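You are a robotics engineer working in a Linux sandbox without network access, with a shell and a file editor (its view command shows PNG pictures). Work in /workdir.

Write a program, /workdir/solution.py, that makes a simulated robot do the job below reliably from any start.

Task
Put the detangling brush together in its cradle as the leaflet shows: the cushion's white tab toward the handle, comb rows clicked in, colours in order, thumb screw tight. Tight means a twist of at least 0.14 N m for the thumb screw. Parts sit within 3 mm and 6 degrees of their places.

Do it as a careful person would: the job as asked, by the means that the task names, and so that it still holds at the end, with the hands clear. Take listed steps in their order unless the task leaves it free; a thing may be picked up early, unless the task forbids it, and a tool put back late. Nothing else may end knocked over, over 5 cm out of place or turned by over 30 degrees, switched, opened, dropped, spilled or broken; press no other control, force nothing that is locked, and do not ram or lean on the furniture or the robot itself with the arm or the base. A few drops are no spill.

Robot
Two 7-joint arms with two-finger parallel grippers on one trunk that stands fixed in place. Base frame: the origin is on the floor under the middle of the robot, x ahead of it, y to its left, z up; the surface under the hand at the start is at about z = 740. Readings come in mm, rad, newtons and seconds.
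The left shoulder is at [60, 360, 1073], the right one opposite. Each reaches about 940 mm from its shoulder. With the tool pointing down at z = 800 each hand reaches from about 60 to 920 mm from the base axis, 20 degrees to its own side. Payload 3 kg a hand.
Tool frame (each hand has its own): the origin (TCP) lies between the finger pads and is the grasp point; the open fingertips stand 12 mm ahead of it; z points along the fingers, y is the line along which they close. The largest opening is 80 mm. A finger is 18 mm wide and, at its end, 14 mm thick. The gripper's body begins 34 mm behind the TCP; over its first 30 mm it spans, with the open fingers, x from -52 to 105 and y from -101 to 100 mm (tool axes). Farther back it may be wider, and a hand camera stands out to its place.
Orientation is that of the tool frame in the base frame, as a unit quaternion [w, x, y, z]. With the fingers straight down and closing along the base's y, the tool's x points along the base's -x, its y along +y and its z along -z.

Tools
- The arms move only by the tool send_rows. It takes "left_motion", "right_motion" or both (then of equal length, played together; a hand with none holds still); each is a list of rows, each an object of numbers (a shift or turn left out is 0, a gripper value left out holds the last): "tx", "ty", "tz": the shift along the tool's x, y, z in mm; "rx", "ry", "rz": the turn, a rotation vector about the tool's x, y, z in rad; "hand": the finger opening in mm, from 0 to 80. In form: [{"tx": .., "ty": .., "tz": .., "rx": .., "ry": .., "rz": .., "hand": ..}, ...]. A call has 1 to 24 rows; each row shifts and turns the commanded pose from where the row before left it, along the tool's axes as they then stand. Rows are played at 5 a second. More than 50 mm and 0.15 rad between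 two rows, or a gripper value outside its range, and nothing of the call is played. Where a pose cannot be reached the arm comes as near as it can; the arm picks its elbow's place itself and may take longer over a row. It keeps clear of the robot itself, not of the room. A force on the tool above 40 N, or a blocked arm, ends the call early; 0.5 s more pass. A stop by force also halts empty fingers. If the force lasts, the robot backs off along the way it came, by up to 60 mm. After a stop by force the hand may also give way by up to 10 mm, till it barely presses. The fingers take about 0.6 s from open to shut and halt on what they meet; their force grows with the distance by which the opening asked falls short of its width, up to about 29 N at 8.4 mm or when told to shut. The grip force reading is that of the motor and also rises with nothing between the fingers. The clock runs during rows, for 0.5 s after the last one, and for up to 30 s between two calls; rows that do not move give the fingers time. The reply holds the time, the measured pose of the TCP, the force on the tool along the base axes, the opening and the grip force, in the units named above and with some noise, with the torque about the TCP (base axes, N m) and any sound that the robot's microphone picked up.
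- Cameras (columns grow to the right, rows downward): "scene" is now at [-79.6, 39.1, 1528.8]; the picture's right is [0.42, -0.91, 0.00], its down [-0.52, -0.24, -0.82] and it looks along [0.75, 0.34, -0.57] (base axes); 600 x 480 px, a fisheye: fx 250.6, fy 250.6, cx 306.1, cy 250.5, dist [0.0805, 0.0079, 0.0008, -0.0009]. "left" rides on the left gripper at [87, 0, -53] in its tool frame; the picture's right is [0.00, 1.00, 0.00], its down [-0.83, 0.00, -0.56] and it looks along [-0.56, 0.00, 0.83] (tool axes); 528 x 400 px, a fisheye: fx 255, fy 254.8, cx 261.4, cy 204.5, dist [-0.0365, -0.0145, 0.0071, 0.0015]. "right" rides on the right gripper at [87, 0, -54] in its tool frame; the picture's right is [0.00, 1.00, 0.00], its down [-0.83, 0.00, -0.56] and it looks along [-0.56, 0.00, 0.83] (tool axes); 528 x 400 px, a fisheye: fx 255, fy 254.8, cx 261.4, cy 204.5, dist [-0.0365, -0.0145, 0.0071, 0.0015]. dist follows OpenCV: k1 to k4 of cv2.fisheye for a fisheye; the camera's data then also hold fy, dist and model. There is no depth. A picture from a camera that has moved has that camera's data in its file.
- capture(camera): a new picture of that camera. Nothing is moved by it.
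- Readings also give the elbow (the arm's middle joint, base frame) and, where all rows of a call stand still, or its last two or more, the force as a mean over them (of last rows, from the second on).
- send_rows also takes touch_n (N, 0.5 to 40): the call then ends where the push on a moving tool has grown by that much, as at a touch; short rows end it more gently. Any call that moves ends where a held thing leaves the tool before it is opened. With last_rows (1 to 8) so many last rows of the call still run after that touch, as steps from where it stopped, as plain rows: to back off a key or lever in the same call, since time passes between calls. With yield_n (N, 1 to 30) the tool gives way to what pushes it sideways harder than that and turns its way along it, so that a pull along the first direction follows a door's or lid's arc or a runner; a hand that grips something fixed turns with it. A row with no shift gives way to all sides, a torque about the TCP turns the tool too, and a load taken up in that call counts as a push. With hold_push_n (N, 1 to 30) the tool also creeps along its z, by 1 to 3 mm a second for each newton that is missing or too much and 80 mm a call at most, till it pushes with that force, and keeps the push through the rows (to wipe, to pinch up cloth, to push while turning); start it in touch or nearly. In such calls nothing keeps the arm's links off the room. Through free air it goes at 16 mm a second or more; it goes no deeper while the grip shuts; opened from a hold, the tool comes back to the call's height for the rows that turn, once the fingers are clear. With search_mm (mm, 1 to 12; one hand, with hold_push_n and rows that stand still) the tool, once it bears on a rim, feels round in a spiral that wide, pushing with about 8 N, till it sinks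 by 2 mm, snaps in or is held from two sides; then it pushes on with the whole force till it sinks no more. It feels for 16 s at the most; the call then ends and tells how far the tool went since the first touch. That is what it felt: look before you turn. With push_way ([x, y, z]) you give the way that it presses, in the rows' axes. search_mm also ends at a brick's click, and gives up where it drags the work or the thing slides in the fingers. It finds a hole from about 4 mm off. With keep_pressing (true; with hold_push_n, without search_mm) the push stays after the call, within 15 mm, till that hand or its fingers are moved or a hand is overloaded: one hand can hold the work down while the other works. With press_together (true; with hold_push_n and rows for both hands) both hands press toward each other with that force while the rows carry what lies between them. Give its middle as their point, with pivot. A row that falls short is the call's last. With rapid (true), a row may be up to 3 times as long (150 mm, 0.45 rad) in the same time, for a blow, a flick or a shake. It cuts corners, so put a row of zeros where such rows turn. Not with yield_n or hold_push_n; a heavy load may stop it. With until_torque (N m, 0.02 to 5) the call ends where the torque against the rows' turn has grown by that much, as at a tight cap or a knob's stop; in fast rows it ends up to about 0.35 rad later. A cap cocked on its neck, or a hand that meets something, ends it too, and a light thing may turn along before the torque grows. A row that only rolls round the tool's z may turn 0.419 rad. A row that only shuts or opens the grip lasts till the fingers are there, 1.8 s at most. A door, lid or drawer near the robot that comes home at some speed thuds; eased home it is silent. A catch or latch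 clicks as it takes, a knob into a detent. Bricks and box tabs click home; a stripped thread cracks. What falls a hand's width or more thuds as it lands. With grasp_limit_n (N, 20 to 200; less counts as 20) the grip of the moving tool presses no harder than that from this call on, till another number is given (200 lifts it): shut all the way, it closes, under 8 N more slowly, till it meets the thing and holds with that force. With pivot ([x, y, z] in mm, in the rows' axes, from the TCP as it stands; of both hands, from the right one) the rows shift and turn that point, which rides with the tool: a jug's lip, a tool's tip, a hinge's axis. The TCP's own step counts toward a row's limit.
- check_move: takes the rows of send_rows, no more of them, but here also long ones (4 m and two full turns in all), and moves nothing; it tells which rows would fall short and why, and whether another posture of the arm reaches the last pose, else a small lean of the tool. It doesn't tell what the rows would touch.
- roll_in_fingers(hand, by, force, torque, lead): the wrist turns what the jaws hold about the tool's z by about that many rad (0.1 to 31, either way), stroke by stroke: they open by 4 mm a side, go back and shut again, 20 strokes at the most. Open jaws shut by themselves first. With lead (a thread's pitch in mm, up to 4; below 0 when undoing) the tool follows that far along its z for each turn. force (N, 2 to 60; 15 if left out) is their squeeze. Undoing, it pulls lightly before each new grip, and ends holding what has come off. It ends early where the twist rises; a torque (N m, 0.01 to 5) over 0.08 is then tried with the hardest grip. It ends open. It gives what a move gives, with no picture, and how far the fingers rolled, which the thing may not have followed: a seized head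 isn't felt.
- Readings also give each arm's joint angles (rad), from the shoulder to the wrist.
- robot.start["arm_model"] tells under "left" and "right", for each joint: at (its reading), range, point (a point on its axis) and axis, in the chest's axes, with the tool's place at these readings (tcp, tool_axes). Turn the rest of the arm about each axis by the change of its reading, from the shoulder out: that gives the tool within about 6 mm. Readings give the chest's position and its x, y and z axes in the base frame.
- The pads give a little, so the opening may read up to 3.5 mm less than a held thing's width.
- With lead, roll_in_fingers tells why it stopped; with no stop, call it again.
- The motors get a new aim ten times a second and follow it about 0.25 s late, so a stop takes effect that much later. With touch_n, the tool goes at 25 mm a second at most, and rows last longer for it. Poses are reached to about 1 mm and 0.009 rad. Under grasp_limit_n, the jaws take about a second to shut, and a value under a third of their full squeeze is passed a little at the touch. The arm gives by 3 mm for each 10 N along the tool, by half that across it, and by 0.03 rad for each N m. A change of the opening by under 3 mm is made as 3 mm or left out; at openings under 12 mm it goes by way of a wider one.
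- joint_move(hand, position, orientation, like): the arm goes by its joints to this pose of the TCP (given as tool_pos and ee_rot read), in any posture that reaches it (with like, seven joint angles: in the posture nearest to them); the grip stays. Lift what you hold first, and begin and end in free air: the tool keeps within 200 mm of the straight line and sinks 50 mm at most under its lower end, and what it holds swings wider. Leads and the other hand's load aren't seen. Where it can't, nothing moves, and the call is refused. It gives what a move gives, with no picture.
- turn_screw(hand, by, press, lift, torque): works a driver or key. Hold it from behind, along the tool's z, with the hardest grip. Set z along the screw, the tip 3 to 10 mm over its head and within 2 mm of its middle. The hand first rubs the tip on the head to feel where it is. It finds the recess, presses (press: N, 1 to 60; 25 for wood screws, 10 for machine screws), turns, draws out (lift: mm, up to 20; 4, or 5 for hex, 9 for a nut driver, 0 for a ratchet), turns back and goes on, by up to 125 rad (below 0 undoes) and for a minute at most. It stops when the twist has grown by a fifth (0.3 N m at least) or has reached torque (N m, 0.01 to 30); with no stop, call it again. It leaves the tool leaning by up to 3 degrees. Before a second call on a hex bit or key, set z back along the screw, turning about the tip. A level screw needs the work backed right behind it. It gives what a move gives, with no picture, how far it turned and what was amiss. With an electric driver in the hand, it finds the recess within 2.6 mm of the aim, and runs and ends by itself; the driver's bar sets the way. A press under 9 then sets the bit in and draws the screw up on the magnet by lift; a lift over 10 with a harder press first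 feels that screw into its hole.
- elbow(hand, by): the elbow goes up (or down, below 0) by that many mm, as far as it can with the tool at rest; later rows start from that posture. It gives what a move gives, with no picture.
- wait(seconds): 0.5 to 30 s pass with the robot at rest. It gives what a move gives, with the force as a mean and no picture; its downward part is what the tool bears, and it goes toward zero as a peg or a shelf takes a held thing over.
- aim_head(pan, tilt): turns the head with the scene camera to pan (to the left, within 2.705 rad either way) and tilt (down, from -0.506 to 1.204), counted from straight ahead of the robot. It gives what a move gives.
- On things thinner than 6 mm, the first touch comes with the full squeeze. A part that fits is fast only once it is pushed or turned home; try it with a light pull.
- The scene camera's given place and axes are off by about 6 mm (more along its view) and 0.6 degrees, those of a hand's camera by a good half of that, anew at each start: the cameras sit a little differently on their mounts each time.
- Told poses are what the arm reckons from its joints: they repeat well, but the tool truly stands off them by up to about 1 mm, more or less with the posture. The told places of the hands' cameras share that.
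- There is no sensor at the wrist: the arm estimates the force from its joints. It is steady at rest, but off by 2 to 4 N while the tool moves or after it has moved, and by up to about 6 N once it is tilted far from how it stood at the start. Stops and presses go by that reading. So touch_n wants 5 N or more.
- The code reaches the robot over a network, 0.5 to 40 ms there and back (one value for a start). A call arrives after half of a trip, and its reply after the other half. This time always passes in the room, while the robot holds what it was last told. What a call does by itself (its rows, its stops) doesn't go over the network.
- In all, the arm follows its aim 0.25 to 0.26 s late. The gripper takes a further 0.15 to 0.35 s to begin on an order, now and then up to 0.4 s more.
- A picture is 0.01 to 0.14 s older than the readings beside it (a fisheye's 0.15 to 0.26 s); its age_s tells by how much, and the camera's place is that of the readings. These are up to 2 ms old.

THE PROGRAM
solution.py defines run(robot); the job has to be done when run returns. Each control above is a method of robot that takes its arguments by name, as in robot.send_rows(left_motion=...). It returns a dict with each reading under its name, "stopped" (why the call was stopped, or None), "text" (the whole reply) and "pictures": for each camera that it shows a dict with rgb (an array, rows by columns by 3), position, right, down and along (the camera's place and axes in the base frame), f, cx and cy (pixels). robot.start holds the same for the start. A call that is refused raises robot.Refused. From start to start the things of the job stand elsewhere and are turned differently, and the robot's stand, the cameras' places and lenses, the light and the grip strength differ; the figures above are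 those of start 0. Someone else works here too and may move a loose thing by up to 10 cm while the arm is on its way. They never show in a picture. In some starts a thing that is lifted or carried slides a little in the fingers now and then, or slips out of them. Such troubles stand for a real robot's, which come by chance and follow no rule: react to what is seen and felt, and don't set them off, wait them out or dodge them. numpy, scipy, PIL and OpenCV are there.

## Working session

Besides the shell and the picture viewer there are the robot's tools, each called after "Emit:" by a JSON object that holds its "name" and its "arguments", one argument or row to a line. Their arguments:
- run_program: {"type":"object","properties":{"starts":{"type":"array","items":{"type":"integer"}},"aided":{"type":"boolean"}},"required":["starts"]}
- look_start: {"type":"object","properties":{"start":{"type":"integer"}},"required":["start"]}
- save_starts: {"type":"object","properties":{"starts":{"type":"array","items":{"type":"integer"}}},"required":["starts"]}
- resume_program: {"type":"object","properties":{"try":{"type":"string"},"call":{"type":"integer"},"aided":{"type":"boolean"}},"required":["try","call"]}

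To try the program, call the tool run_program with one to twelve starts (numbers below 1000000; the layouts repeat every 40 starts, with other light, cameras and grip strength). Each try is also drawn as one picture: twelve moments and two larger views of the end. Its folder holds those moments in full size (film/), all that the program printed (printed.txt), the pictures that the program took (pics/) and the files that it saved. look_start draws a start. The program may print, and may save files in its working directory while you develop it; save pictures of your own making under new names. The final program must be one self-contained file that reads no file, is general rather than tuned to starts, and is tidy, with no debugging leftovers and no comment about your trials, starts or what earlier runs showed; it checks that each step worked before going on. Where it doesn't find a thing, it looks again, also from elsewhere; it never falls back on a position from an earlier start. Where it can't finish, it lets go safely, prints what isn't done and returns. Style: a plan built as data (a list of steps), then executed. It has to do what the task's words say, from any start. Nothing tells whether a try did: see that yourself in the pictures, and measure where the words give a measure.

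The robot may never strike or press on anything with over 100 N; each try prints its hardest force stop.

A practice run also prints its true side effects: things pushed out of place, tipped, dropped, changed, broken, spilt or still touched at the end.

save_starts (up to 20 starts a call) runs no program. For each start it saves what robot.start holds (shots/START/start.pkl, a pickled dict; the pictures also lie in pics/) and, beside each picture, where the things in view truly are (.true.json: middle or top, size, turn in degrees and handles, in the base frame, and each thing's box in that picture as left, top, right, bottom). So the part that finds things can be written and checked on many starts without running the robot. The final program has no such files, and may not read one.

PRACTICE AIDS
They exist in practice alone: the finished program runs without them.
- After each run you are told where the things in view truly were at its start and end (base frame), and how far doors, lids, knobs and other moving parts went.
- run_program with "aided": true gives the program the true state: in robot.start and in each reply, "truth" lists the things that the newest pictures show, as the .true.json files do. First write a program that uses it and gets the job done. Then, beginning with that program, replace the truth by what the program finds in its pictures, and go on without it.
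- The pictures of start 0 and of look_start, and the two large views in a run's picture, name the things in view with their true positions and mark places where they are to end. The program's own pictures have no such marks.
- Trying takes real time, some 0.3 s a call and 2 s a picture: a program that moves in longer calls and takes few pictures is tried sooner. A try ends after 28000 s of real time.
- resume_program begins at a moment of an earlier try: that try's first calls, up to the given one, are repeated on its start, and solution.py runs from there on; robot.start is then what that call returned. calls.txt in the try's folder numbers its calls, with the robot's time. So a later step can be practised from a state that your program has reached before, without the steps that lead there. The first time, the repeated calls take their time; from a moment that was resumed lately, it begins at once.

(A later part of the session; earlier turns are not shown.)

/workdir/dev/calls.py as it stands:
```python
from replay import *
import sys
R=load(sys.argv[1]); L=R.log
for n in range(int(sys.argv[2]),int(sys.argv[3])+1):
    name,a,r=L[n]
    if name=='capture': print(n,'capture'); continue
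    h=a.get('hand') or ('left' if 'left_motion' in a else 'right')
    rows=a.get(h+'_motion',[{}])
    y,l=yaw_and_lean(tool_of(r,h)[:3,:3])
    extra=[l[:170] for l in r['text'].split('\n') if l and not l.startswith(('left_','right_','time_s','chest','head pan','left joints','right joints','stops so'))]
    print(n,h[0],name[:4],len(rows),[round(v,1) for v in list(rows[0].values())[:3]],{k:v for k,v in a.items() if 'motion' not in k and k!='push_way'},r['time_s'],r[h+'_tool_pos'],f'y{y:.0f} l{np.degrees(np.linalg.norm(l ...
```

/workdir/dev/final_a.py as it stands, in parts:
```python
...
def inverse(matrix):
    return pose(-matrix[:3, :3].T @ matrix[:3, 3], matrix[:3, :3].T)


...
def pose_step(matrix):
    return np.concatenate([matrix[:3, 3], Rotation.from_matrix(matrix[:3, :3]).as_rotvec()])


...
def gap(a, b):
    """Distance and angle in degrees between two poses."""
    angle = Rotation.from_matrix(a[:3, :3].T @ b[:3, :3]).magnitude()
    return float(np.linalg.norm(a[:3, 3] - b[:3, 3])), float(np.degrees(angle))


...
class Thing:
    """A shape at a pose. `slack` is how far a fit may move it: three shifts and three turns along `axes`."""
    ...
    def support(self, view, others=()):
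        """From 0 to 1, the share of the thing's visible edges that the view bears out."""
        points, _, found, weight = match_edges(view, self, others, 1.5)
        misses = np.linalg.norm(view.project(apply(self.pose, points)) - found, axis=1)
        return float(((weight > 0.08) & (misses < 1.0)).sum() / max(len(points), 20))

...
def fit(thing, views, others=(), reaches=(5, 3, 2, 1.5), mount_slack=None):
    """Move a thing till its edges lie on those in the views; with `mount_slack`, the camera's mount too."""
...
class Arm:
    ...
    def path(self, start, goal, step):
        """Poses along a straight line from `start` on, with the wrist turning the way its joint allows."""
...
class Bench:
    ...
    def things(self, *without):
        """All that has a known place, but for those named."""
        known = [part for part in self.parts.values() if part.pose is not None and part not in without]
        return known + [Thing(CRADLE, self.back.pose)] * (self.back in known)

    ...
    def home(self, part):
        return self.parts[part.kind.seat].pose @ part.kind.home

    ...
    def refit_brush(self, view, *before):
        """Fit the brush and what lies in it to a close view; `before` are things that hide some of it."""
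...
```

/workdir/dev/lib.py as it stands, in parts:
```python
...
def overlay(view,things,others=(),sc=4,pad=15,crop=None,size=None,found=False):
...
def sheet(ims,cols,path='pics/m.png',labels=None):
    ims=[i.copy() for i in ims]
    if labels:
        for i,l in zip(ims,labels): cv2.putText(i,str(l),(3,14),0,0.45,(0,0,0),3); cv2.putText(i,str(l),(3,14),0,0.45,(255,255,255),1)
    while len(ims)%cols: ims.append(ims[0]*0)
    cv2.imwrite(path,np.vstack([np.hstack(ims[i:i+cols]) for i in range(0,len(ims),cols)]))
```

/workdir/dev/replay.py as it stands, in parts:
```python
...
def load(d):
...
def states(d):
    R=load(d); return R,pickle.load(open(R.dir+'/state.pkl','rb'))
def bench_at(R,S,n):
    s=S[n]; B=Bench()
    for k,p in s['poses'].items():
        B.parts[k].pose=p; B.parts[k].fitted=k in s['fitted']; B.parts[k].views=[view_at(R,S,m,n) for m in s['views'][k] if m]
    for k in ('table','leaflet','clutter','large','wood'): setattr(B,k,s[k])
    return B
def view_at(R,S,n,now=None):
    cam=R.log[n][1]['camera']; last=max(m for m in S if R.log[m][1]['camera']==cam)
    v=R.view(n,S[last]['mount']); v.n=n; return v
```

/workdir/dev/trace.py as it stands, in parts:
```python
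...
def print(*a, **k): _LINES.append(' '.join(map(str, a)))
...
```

```bash
cd /workdir; sed -n '14,75p' runs/031_start112/trace.txt | cut -c1-250; echo; sed -n '14,34p' runs/031_start121/trace.txt | cut -c1-250; echo; ./py dev/calls.py runs/031_start110 226 250 j | cut -c1-300
```

```text
   #77 inspect -> cushion [665.4  61.3 746.1] r0/0 ov 0.94 sup 0.81 nv3 err [-0.6 -0.7  0.1] ttilt 0
#77 t126 approach fit right w41 m5.0 lean 0 cushion [665.4  61.3 746.1] r0/0 ov 0.94 sup 0.81 nv3 err [-0.6 -0.7  0.1] ttilt 0
   #85 approach -> REPLAN cushion [615.4  14.1 746.1] r0/0 ov 0.96 sup 0.78 nv1 err [ 5.4 -1.9  0.1] ttilt 0
#85 t143 approach fit right w41 m5.0 lean 0 cushion [615.4  14.1 746.1] r0/0 ov 0.96 sup 0.78 nv1 err [ 5.4 -1.9  0.1] ttilt 0
   #95 pick -> op 38.4
   #99 sight: inhand [-0.08 -0.65 -0.19] [0.1 0.1 0.3] back [0.26 0.08] seat [ 0. -0.] home [ 641.3 -132.6  775.9]
   #103 sight: inhand [-0.23 -0.38  0.14] [ 0.1 -0.  -0. ] back [0.19 0.22] seat [ 0. -0.] home [ 641.1 -132.1  776. ]
      #105 send_rows {'touch_n': 6.0} [641.8, -131.7, 780.7] F [0.5, 0.2, 3.3] op 38.4 ['stopped in row 8 (right hand): TOUCH']
      #106 send_rows {'hold_push_n': 10.0, 'search_mm': 3} [640.5, -133.7, 778.5] F [1.8, 3.2, 3.8] op 38.4 ['the right tool went since the first touch: [-1.5, -2.0, -1.0]', 'stopped in row 6 (right hand): it sank and bears again, or is held from two
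      #107 send_rows {'hold_push_n': 20.0} [641.3, -133.3, 777.9] F [-5.5, 1.3, 20.5] op 38.4 []
   #112 sits -> False cushion [ 641.2 -135.3  763.1] r0/0  err [ 0.2 -5.3 -1.9] ttilt 3
   #115 sits -> False cushion [ 641.  -135.7  763.1] r0/0  err [ 0.  -5.7 -1.9] ttilt 3
put the cushion in, tab toward the handle: the cushion is not seen in its place
#115 t209 lay_back op 80.0 held False
   #125 inspect -> cushion [ 641.2 -136.   765.8] r0/3 ov 0.81 sup 0.80 nv2 err [ 0.2 -6.   0.8] ttilt 3
#125 t234 approach fit right w41 m5.0 lean 0 cushion [ 641.2 -136.   765.8] r0/3 ov 0.81 sup 0.80 nv2 err [ 0.2 -6.   0.8] ttilt 3
   #132 pick -> op 38.4
   #136 sight: inhand [-0.09 -0.59  0.07] [0.1 0.1 0.3] back [0.94 0.05] seat [0. 0.] home [ 641.3 -132.5  776.2]
   #140 sight: inhand [-0.02  0.28  0.18] [ 0.  -0.1 -0. ] back [-0.12  0.51] seat [-0.  0.] home [ 641.4 -131.9  776.4]
      #142 send_rows {'touch_n': 6.0} [641.7, -131.9, 780.9] F [-0.2, 0.1, 1.0] op 38.4 ['stopped in row 8 (right hand): TOUCH']
      #143 send_rows {'hold_push_n': 10.0, 'search_mm': 3} [639.7, -129.6, 778.6] F [-1.7, -8.0, 6.0] op 38.4 ['the right tool went since the first touch: [-2.0, 2.3, -1.0]']
      #144 send_rows {'hold_push_n': 20.0} [640.2, -129.5, 778.4] F [-2.8, -9.2, 18.3] op 38.4 []
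put the cushion in, tab toward the handle: the cushion did not go home
#144 t283 lay_back op 38.4 held True
      #150 send_rows {'touch_n': 6.0} [451.8, -260.4, 761.4] F [-2.1, 1.1, 2.3] op 38.4 ['stopped in row 14 (right hand): TOUCH']
#155 t302 approach fit right w41 m5.0 lean 0 cushion [ 451.9 -262.6  746.2] r0/0  err [-0.1 -4.6  0.2] ttilt 0
   #162 pick -> op 38.4
   #166 sight: inhand [-0.28  0.16 -0.03] [ 0.2 -0.  -0.1] back [-0.91 -0.57] seat [0. 0.] home [ 640.7 -132.3  775.8]
   #170 sight: inhand [ 0.3   0.06 -0.38] [ 0.1 -0.  -0. ] back [0.29 0.54] seat [-0.  0.] home [ 641.  -132.   775.4]
      #172 send_rows {'touch_n': 6.0} [641.5, -131.9, 780.5] F [0.9, 0.9, 1.6] op 38.4 ['stopped in row 8 (right hand): TOUCH']
      #173 send_rows {'hold_push_n': 10.0, 'search_mm': 3} [642.0, -128.7, 778.1] F [-2.9, 2.5, 8.9] op 38.4 ['the right tool went since the first touch: [-0.2, 3.2, -2.2]']
      #174 send_rows {'hold_push_n': 20.0} [642.5, -128.9, 778.0] F [-8.2, 0.6, 21.5] op 38.4 []
put the cushion in, tab toward the handle: the cushion did not go home
#174 t345 lay_back op 38.4 held True
#185 t363 approach fit right w41 m5.0 lean 0 cushion [ 471.3 -262.7  746.2] r0/0  err [-0.7 -5.7  0.2] ttilt 0
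   #192 pick -> op 38.4
   #196 sight: inhand [-0.15 -0.2   0.04] [ 0.1  0.  -0.1] back [0.99 0.27] seat [0. 0.] home [ 641.7 -132.5  775.8]
   #200 sight: inhand [-0.29  0.04 -0.23] [ 0. -0. -0.] back [-0.16  0.24] seat [0. 0.] home [ 641.5 -132.   775.6]
      #202 send_rows {'touch_n': 6.0} [642.3, -131.9, 780.0] F [0.4, -0.3, 1.8] op 38.4 ['stopped in row 9 (right hand): TOUCH']
      #203 send_rows {'hold_push_n': 10.0, 'search_mm': 3} [642.0, -133.8, 778.4] F [0.4, 0.8, 1.8] op 38.4 ['the right tool went since the first touch: [-0.6, -2.0, -1.3]', 'stopped in row 6 (right hand): it sank and bears again, or is held from two
      #204 send_rows {'hold_push_n': 20.0} [642.7, -133.4, 777.7] F [-4.8, 0.3, 18.5] op 38.4 []
put the cushion in, tab toward the handle: the cushion did not go home
#204 t396 lay_back op 38.4 held True
#215 t414 approach fit right w41 m5.0 lean 0 cushion [ 452.1 -262.2  746.2] r0/0  err [ 0.1 -6.2  0.2] ttilt 0
   #220 approach -> REPLAN cushion [ 452.4 -254.3  746.2] r0/0 ov 0.89 sup 0.64 nv1 err [0.4 1.7 0.2] ttilt 0
#220 t421 approach shift right w41 m5.0 lean 0 cushion [ 452.4 -254.3  746.2] r0/0 ov 0.89 sup 0.64 nv1 err [0.4 1.7 0.2] ttilt 0
   #227 pick -> op 38.4
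#233 t443 approach fit right w41 m5.0 lean 0 cushion [ 452.1 -262.2  746.2] r0/0  err [-0.9  0.8  0.2] ttilt 0
   #241 pick -> op 38.4
   #245 sight: inhand [-0.14 -0.62  0.1 ] [0.  0.  0.2] back [-0.26 -0.99] seat [ 0. -0.] home [ 641.2 -133.3  775.9]
   #249 sight: inhand [0.01 0.11 0.02] [ 0. -0. -0.] back [0.13 0.27] seat [0. 0.] home [ 641.5 -133.1  775.9]
      #252 send_rows {'hold_push_n': 10.0} [642.2, -133.1, 775.9] F [-1.0, -0.5, 9.3] op 38.4 []
   #257 sits -> True cushion [ 641.9 -135.3  763.2] r0/0  err [-0.1 -0.3  0.2] ttilt 0
   #265 inspect -> red row [ 722.3 -412.3  744.1] r0/0 ov 0.93 sup 0.87 nv3 err [ 0.3 -1.3  0.1] ttilt 90
#265 t491 approach shift right w36.5 m5.0 lean 0 red row [ 722.3 -412.3  744.1] r0/0 ov 0.93 sup 0.87 nv3 err [ 0.3 -1.3  0.1] ttilt 90
   #273 pick -> op 36.3
#279 t516 approach tip right w36.5 m5.0 lean 51 red row [ 472.  -262.8  744.1] r0/0  err [-1.  -0.8  0.1] ttilt 90
   #286 pick -> op 36.3
#293 t539 approach fit right w36.5 m5.0 lean 0 red row [ 472.  -262.8  756.3] r1/0  err [-1.   1.2 -0.7] ttilt 0
   #302 pick -> op 36.0
   #306 sight: inhand [-0.15  0.56  0.22] [0.1 2.1 0.2] back [-0.26 -0.28] seat [0.03 0.47] home [ 642.  -103.1  783. ]
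   #310 sight: inhand [ 0.12 -0.07 -0.11] [-0.  -0.7 -0. ] back [-0.03 -0.02] seat [-0.18  0.57] home [ 642.2 -103.1  782.9]

   #71 inspect -> cushion [575.5  -6.5 746.4] r0/0 ov 0.93 sup 0.92 nv3 err [-0.5  0.5  0.4] ttilt 0
#71 t116 approach fit right w41 m5.0 lean 0 cushion [575.5  -6.5 746.4] r0/0 ov 0.93 sup 0.92 nv3 err [-0.5  0.5  0.4] ttilt 0
   #78 pick -> op 38.4
   #82 sight: inhand [1.55 0.56 0.12] [-0.2  0.  -0.2] back [0.11 0.33] seat [-0.  0.] home [ 641.  -132.3  776.3]
   #86 sight: inhand [-0.53 -0.13 -0.04] [-0. -0.  0.] back [0.08 0.23] seat [-0. -0.] home [ 641.  -131.5  776.3]
      #89 send_rows {'hold_push_n': 10.0} [641.7, -130.9, 776.0] F [-2.6, -0.2, 10.8] op 38.4 []
   #94 sits -> False cushion [ 641.1 -133.4  763.4] r0/0  err [-0.9 -0.4  0.4] ttilt 0
   #97 sits -> False cushion [ 640.8 -133.3  763.4] r0/0  err [-1.2 -0.3  0.4] ttilt 0
put the cushion in, tab toward the handle: the cushion is not seen in its place
#97 t157 lay_back op 80.0 held False
   #107 inspect -> cushion [ 640.5 -133.5  764. ] r0/1 ov 0.84 sup 0.76 nv2 err [-1.5 -0.5  1. ] ttilt 0
#107 t176 approach fit right w41 m5.0 lean 1 cushion [ 640.5 -133.5  764. ] r0/1 ov 0.84 sup 0.76 nv2 err [-1.5 -0.5  1. ] ttilt 0
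   #114 pick -> op 38.4
   #118 sight: inhand [0.63 0.71 0.17] [ 0.  -0.1 -0. ] back [-0.39  0.04] seat [0. 0.] home [ 641.1 -131.4  776. ]
   #122 sight: inhand [-0.7  -0.5   0.27] [-0.1  0.   0.1] back [ 0.25 -0.09] seat [ 0. -0.] home [ 640.9 -130.8  776.3]
      #124 send_rows {'touch_n': 6.0} [641.1, -130.5, 776.2] F [-0.4, 1.0, 1.1] op 38.4 ['stopped in row 12 (right hand): TOUCH']
      #125 send_rows {'hold_push_n': 10.0} [641.4, -130.5, 775.9] F [-3.6, -0.7, 11.6] op 38.4 []
   #130 sits -> True cushion [ 640.5 -133.2  763.4] r0/0  err [-0.5 -0.2  0.4] ttilt 0
   #136 inspect -> red row [ 720.6 -270.4  745.8] r0/4 ov 0.93 sup 0.96 nv3 err [-0.4 -0.4  0.8] ttilt 87
#136 t224 approach shift right w36.5 m5.0 lean 10 red row [ 720.6 -270.4  745.8] r0/4 ov 0.93 sup 0.96 nv3 err [-0.4 -0.4  0.8] ttilt 87
   #140 approach -> REPLAN red row [ 720.8 -270.3  745.2] r0/3 ov 0.90 sup 0.87 nv3 err [-0.2 -0.3  0.2] ttilt 87

226 r send 7 [-0.0, -0.0, 2.8] {'touch_n': 6.0} 419.4 [398.7, -63.6, 769.7] y87 l0 [0.0, -0.7, 0.1] 46.9  [0.946, 0.721, -0.325, 1.913, -2.742, -0.569, 1.979]
227 r send 6 [-0.0, -0.0, 1.0] {'touch_n': 6.0} 421.1 [399.1, -64.5, 764.5] y87 l0 [0.8, -1.7, -0.3] 46.9  [0.967, 0.737, -0.358, 1.916, -2.688, -0.565, 1.929]
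228 r send 3 [0.0] {} 423.1 [399.1, -64.5, 764.0] y87 l0 [-0.2, -0.9, 0.7] 35.9  [0.967, 0.737, -0.358, 1.915, -2.686, -0.565, 1.927]
229 r send 4 [-0.0, -0.0, -14.7] {} 424.4 [398.0, -65.6, 791.2] y87 l1 [1.0, -2.1, -1.1] 35.9 ['right hand out of reach, approached as far as the arm can: row 3 (row 3: joint 5, 6, 7 at its end (1 is at the shoulder); short by 16.0 mm and 0.017 rad)'] [0.902, 0.654, -0.255, 1.934, -2.862, -0.572, 2.
230 r send 3 [0.0] {} 425.5 [398.1, -65.5, 791.3] y87 l1 [0.9, -2.0, -1.0] 35.9  [0.902, 0.653, -0.255, 1.936, -2.861, -0.572, 2.084]
231 r send 6 [-26.2, -30.9, -5.2] {} 426.2 [404.5, -60.8, 792.3] y87 l1 [-0.1, -1.9, -0.8] 35.9 ['right hand out of reach, approached as far as the arm can: row 1 (row 1: joint 5, 6, 7 at its end (1 is at the shoulder); short by 33.0 mm and 0.017 rad)'] [0.897, 0.661, -0.255, 1.913, -2.855, -0.574, 
232 r send 3 [0.0] {} 427.3 [404.4, -60.8, 792.3] y87 l1 [-0.1, -2.0, -0.8] 35.9  [0.897, 0.661, -0.255, 1.913, -2.855, -0.576, 2.077]
233 r send 24 [-1.3, -1.5, -0.2] {'touch_n': 8.0} 429.0 [410.8, -56.3, 791.9] y87 l2 [0.0, -1.4, -0.7] 35.9 ['right hand out of reach, approached as far as the arm can: row 6 (row 6: joint 5, 6, 7 at its end (1 is at the shoulder); short by 4.0 mm and 0.017 rad)'] [0.892, 0.672, -0.253, 1.892, -2.84
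234 r send 3 [0.0] {} 430.1 [410.7, -56.3, 791.9] y87 l2 [0.0, -1.4, -0.8] 35.9  [0.892, 0.672, -0.253, 1.892, -2.848, -0.576, 2.068]
235 r send 24 [-1.3, -1.5, -0.2] {'touch_n': 8.0} 431.9 [417.2, -51.2, 791.5] y88 l3 [0.5, -0.8, -1.0] 35.9 ['right hand out of reach, approached as far as the arm can: row 6 (row 6: joint 5, 6, 7 at its end (1 is at the shoulder); short by 4.0 mm and 0.017 rad)'] [0.885, 0.682, -0.25, 1.868, -2.843
236 r send 3 [0.0] {} 433.0 [417.2, -51.1, 791.7] y88 l3 [0.5, -0.8, -1.0] 35.9  [0.885, 0.682, -0.25, 1.868, -2.843, -0.578, 2.056]
237 r send 24 [-1.3, -1.5, -0.2] {'touch_n': 8.0} 434.7 [423.1, -45.8, 791.7] y88 l4 [0.2, -2.5, -1.5] 35.9 ['right hand out of reach, approached as far as the arm can: row 6 (row 6: joint 5, 6, 7 at its end (1 is at the shoulder); short by 4.0 mm and 0.017 rad)'] [0.887, 0.689, -0.253, 1.852, -2.83
238 r send 3 [0.0] {} 435.8 [423.1, -45.8, 791.8] y88 l4 [0.0, -2.5, -1.5] 35.9  [0.887, 0.689, -0.253, 1.852, -2.836, -0.567, 2.054]
239 r send 24 [-1.2, -1.5, -0.3] {'touch_n': 8.0} 437.5 [429.5, -41.5, 792.5] y88 l4 [0.2, -1.4, -0.3] 35.9 ['right hand out of reach, approached as far as the arm can: row 6 (row 6: joint 5, 6, 7 at its end (1 is at the shoulder); short by 4.0 mm and 0.017 rad)'] [0.892, 0.702, -0.26, 1.826, -2.836
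240 r send 3 [0.0] {} 438.6 [429.5, -41.4, 792.5] y88 l4 [0.1, -1.3, -0.4] 35.9  [0.892, 0.702, -0.26, 1.826, -2.836, -0.576, 2.056]
241 r send 24 [-1.2, -1.5, -0.3] {'touch_n': 8.0} 440.3 [435.5, -37.6, 793.3] y88 l5 [1.1, -2.6, -0.2] 35.9 ['right hand out of reach, approached as far as the arm can: row 6 (row 6: joint 5, 6, 7 at its end (1 is at the shoulder); short by 4.0 mm and 0.017 rad)'] [0.887, 0.707, -0.26, 1.808, -2.829
242 r send 3 [0.0] {} 441.4 [435.4, -37.6, 793.4] y88 l5 [1.2, -2.5, -0.2] 35.9  [0.887, 0.707, -0.26, 1.808, -2.829, -0.576, 2.049]
243 r send 1 [0.0] {'touch_n': 8.0} 442.2 [435.4, -37.6, 793.4] y88 l5 [1.1, -2.5, -0.2] 35.9  [0.887, 0.707, -0.26, 1.808, -2.829, -0.576, 2.049]
244 r send 3 [-0.5, -0.5, -8.3] {} 443.1 [434.7, -38.1, 801.6] y88 l6 [1.2, -1.6, -1.3] 35.9 ['right hand out of reach, approached as far as the arm can: row 2 (row 2: joint 5, 6, 7 at its end (1 is at the shoulder); short by 8.0 mm and 0.0 rad)'] [0.89, 0.681, -0.264, 1.827, -2.827, -0.571, 2.044]
245 r send 3 [0.0] {} 444.2 [434.6, -38.0, 801.7] y88 l6 [1.1, -1.6, -1.2] 35.9  [0.89, 0.681, -0.264, 1.827, -2.827, -0.571, 2.044]
246 r send 2 [14.5, 17.4, 8.7] {} 445.4 [399.9, -64.3, 779.7] y90 l0 [1.8, -0.7, 0.3] 35.9  [0.902, 0.693, -0.264, 1.908, -2.833, -0.578, 2.009]
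247 r send 1 [-0.0, -0.1, 1.8] {'touch_n': 8.0} 446.1 [399.4, -64.7, 778.1] y90 l0 [0.6, -2.2, 0.5] 35.9  [0.902, 0.696, -0.264, 1.908, -2.833, -0.576, 2.007]
248 r send 14 [-0.0, -0.0, 1.0] {'touch_n': 6.0} 449.5 [399.9, -64.1, 764.4] y90 l0 [0.7, -0.7, 1.8] 35.9  [0.955, 0.738, -0.34, 1.906, -2.714, -0.569, 1.902]
249 r send 3 [44.5] {} 451.0 [399.8, -64.1, 764.4] y90 l0 [0.8, -0.6, 1.7] 44.9  [0.955, 0.738, -0.34, 1.906, -2.714, -0.569, 1.902]
250 r send 3 [-0.0, -0.0, -10.0] {} 452.1 [399.6, -64.9, 784.4] y90 l1 [0.3, -1.9, -0.1] 44.9 ['right hand out of reach, approached as far as the arm can: row 3 (row 3: joint 5, 6 at its end (1 is at the shoulder); short by 10.0 mm and 0.0 rad)'] [0.901, 0.675, -0.255, 1.918, -2.857, -0.572, 2.032]
```

```bash
cd /workdir; cat > dev/pushstats.py <<'E'
import glob,re,collections,sys
C=collections.defaultdict(collections.Counter); T=collections.Counter()
for f in sorted(glob.glob('runs/0[23][0-9]_start*/trace.txt')):
    if not sys.argv[1]<=f[5:8]<=sys.argv[2]: continue
    part=None; seq=[]; fails=collections.Counter()
    for l in open(f):
        m=re.search(r'approach fit .* lean \d+ (\w+) ',l)
        if m: part='row' if m.group(1) not in('cushion','frame','thumb') else m.group(1); seq=[]
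        if 'hold_push_n' in l and part: seq.append('search' if 'search_mm' in l else 'push')
        m=re.search(r'sits -> (\w+)',l)
        if part and seq and (m or not l.startswith(('#',' '))):
            C[part][('+'.join(seq), m.group(1) if m else 'STOP')]+=1; seq=[]
        if not l.startswith(('#',' ','END','The brush')):
            T[re.sub(r'red|orange|yellow|green|blue','X',re.sub(r'right |left (?=arm|hand)|stopped in row \d+ \(\w+ hand\): |; the comm.*','',l.strip()))[:130]]+=1; fails[l.split(':')[0]]+=1
    if fails and max(fails.values())>=4: print(f[5:-10],dict(fails))
for k,c in C.items(): print(k,dict(c))
for k,v in T.most_common(): print(v,k)
E
./py dev/pushstats.py 023 031; cat > /tmp/oor.py <<'E'
import pickle,glob,re
for d in sorted(glob.glob('runs/0[23][0-9]_start*')):
    if not ('025'<=d[5:8]<='031'): continue
    try: L=pickle.load(open(d+'/log.pkl','rb'))
    except Exception: continue
    o=[(n,float(m.group(1))) for n,(name,a,r) in enumerate(L) for m in [re.search(r'short by ([\d.]+) mm',r['text'])] if m]
    if o: print(d,len(o),o[:6])
E
./py /tmp/oor.py
```

```text
023_start45 {'put the cushion in, tab toward the handle': 6, 'Not done': 1}
023_start77 {'click the green comb row in': 1, 'click the blue comb row in': 6, 'Not done': 1}
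025_start49 {'click the blue comb row in': 8, 'Not done': 1}
027_start74 {'click the green comb row in': 1, 'lay the frame on': 4, 'lay the held part down': 1}
027_start82 {'put the cushion in, tab toward the handle': 1, 'click the orange comb row in': 2, 'set the thumb screw in its hole': 8, 'Not done': 1}
029_start88 {'look the brush over': 8, 'Not done': 1}
031_start112 {'put the cushion in, tab toward the handle': 4}
cushion {('push', 'True'): 68, ('search', 'STOP'): 1, ('push', 'False'): 5, ('search+push', 'False'): 1, ('search+push', 'STOP'): 3}
row {('push', 'True'): 335, ('search', 'True'): 23}
frame {('push', 'True'): 65, ('search', 'True'): 5}
thumb {('push', 'True'): 45, ('search', 'True'): 23, ('search+push', 'STOP'): 2, ('search+push', 'True'): 1}
30 click the X comb row in: the arm was stopped: the held thing left the tool
13 click the X comb row in: there is no room to take the X row
8 set the thumb screw in its hole: the thumb screw was not seen
7 lay the frame on: the arm was stopped: the held thing left the tool
7 look the brush over: not seen in place: frame
6 click the X comb row in: the X row has slid in the fingers
5 lay the frame on: the frame has slid in the fingers
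4 put the cushion in, tab toward the handle: the cushion did not go home
4 put the cushion in, tab toward the handle: the arm was stopped: the held thing left the tool
4 put the cushion in, tab toward the handle: the fingers did not close on the cushion as expected
3 set the thumb screw in its hole: the arm was stopped: the held thing left the tool
2 Not done: click the X comb row in; lay the frame on; set the thumb screw in its hole; tighten the thumb screw; look the brush over
2 click the X comb row in: the arm was stopped: the force on the tool changed by as much as was asked
2 set the thumb screw in its hole: the thumb screw did not go home
2 click the X comb row in: the hand fell short of its pose
2 put the cushion in, tab toward the handle: the cushion is not seen in its place
1 lay the frame on: the frame is not in the fingers as it was taken
1 Not done: put the cushion in, tab toward the handle; click the X comb row in; click the X comb row in; click the X comb row in; cl
1 click the X comb row in: the X row is not in the fingers as it was taken
1 click the X comb row in: the fingers did not close on the X row as expected
1 lay the held part down: the arm was stopped: the held thing left the tool
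1 Not done: set the thumb screw in its hole; tighten the thumb screw; look the brush over; take the hands away
1 look the brush over: not seen in place: X row, frame
1 Not done: look the brush over; take the hands away
runs/031_start110 24 [(220, 3.0), (229, 16.0), (231, 33.0), (233, 4.0), (235, 4.0), (237, 4.0)]
runs/031_start112 1 [(531, 4.0)]
```

```bash
cd /workdir; cat > /tmp/t91.py <<'E'
from replay import *
import sys,re
ims=[];labs=[]
for f in sorted(glob.glob('runs/0[23][0-9]_start*/trace.txt')):
    if not '025'<=f[5:8]<='031': continue
    d=os.path.dirname(f)
    ns=[(int(m.group(1)),m.group(2)) for l in open(f) for m in [re.search(r'#(\d+) sits -> (\w+) cushion',l)] if m]
    if not any(r=='False' for n,r in ns): continue
    R,S=states(d)
    for n,r in ns:
        B=bench_at(R,S,n); v=view_at(R,S,n); p=B.parts['cushion']
        B.refit_brush(v); p.pose=B.home(p); others=B.things(p)
        seen=fit(Thing(p.shape,p.pose,[2,2,2,.05,.05,.05]),[v],others,(4,2.5,1.5))
        print(d,n,r,'sup %.2f'%seen.support(v,others),np.round(gap(seen.pose,p.pose),1),pose_step(inverse(p.pose)@seen.pose).round(3))
        if r=='False' and len(ims)<8: ims.append(overlay(v,[seen],others,size=(380,380))); labs.append(f'{d[5:]} {n}')
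sheet(ims,4,labels=labs)
E
./py /tmp/t91.py
```

```text
runs/025_start48 103 False sup 0.76 [3.  1.7] [ 1.758 -0.021  2.457 -0.025 -0.016  0.004]
runs/025_start48 110 True sup 0.94 [0.7 0.9] [-0.535 -0.117 -0.41   0.001  0.016 -0.004]
runs/026_start61 100 False sup 0.74 [3.1 1.3] [ 1.977 -0.049  2.348 -0.004 -0.022 -0.   ]
runs/026_start61 103 True sup 0.83 [0.7 0.8] [ 0.072  0.262  0.608  0.013 -0.007 -0.004]
runs/027_start83 108 False sup 0.76 [3.  1.6] [ 1.942 -0.015  2.327 -0.006 -0.026  0.007]
runs/027_start83 111 True sup 0.84 [2.1 1.1] [ 1.105  0.352  1.719 -0.003 -0.018  0.002]
runs/029_start93 94 False sup 0.74 [3.3 1.4] [ 2.013 -0.034  2.614 -0.006 -0.023  0.001]
runs/029_start93 97 True sup 0.83 [1.6 1.2] [ 0.762  0.19   1.35   0.005 -0.02   0.001]
runs/031_start112 112 False sup 0.79 [4.1 2.1] [ 1.282 -0.044  3.91   0.005  0.037  0.   ]
runs/031_start112 115 False sup 0.83 [3.4 2.4] [ 0.742  0.131  3.337  0.012  0.04  -0.004]
runs/031_start112 257 True sup 0.83 [1.4 1. ] [ 0.948  0.393  1.023 -0.012 -0.012  0.003]
runs/031_start121 94 False sup 0.67 [3.1 1.1] [ 1.78  -0.084  2.575 -0.012 -0.016  0.002]
runs/031_start121 97 False sup 0.82 [3.  1.6] [ 1.614  0.034  2.573  0.004 -0.028  0.003]
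runs/031_start121 130 True sup 0.71 [2.9 1.5] [ 1.7   -0.027  2.37  -0.009 -0.025  0.001]
```

```bash
cd /workdir && md5sum solution.py dev/final_a.py && wc -l solution.py dev/final_a.py && cat dev/build.sh && ls runs | tail -5
```

```text
57cc1e0301a053a675ddaeb514c6e35b  solution.py
a1bf2a5bcf7c5e95dc2a75087a6aee3c  dev/final_a.py
  1901 solution.py
  1800 dev/final_a.py
  3701 total
#!/bin/bash
# usage: build.sh [extra files appended]
cd /workdir; cat dev/src/*.py "$@" > solution.py
031_start117
031_start118
031_start119
031_start120
031_start121
```

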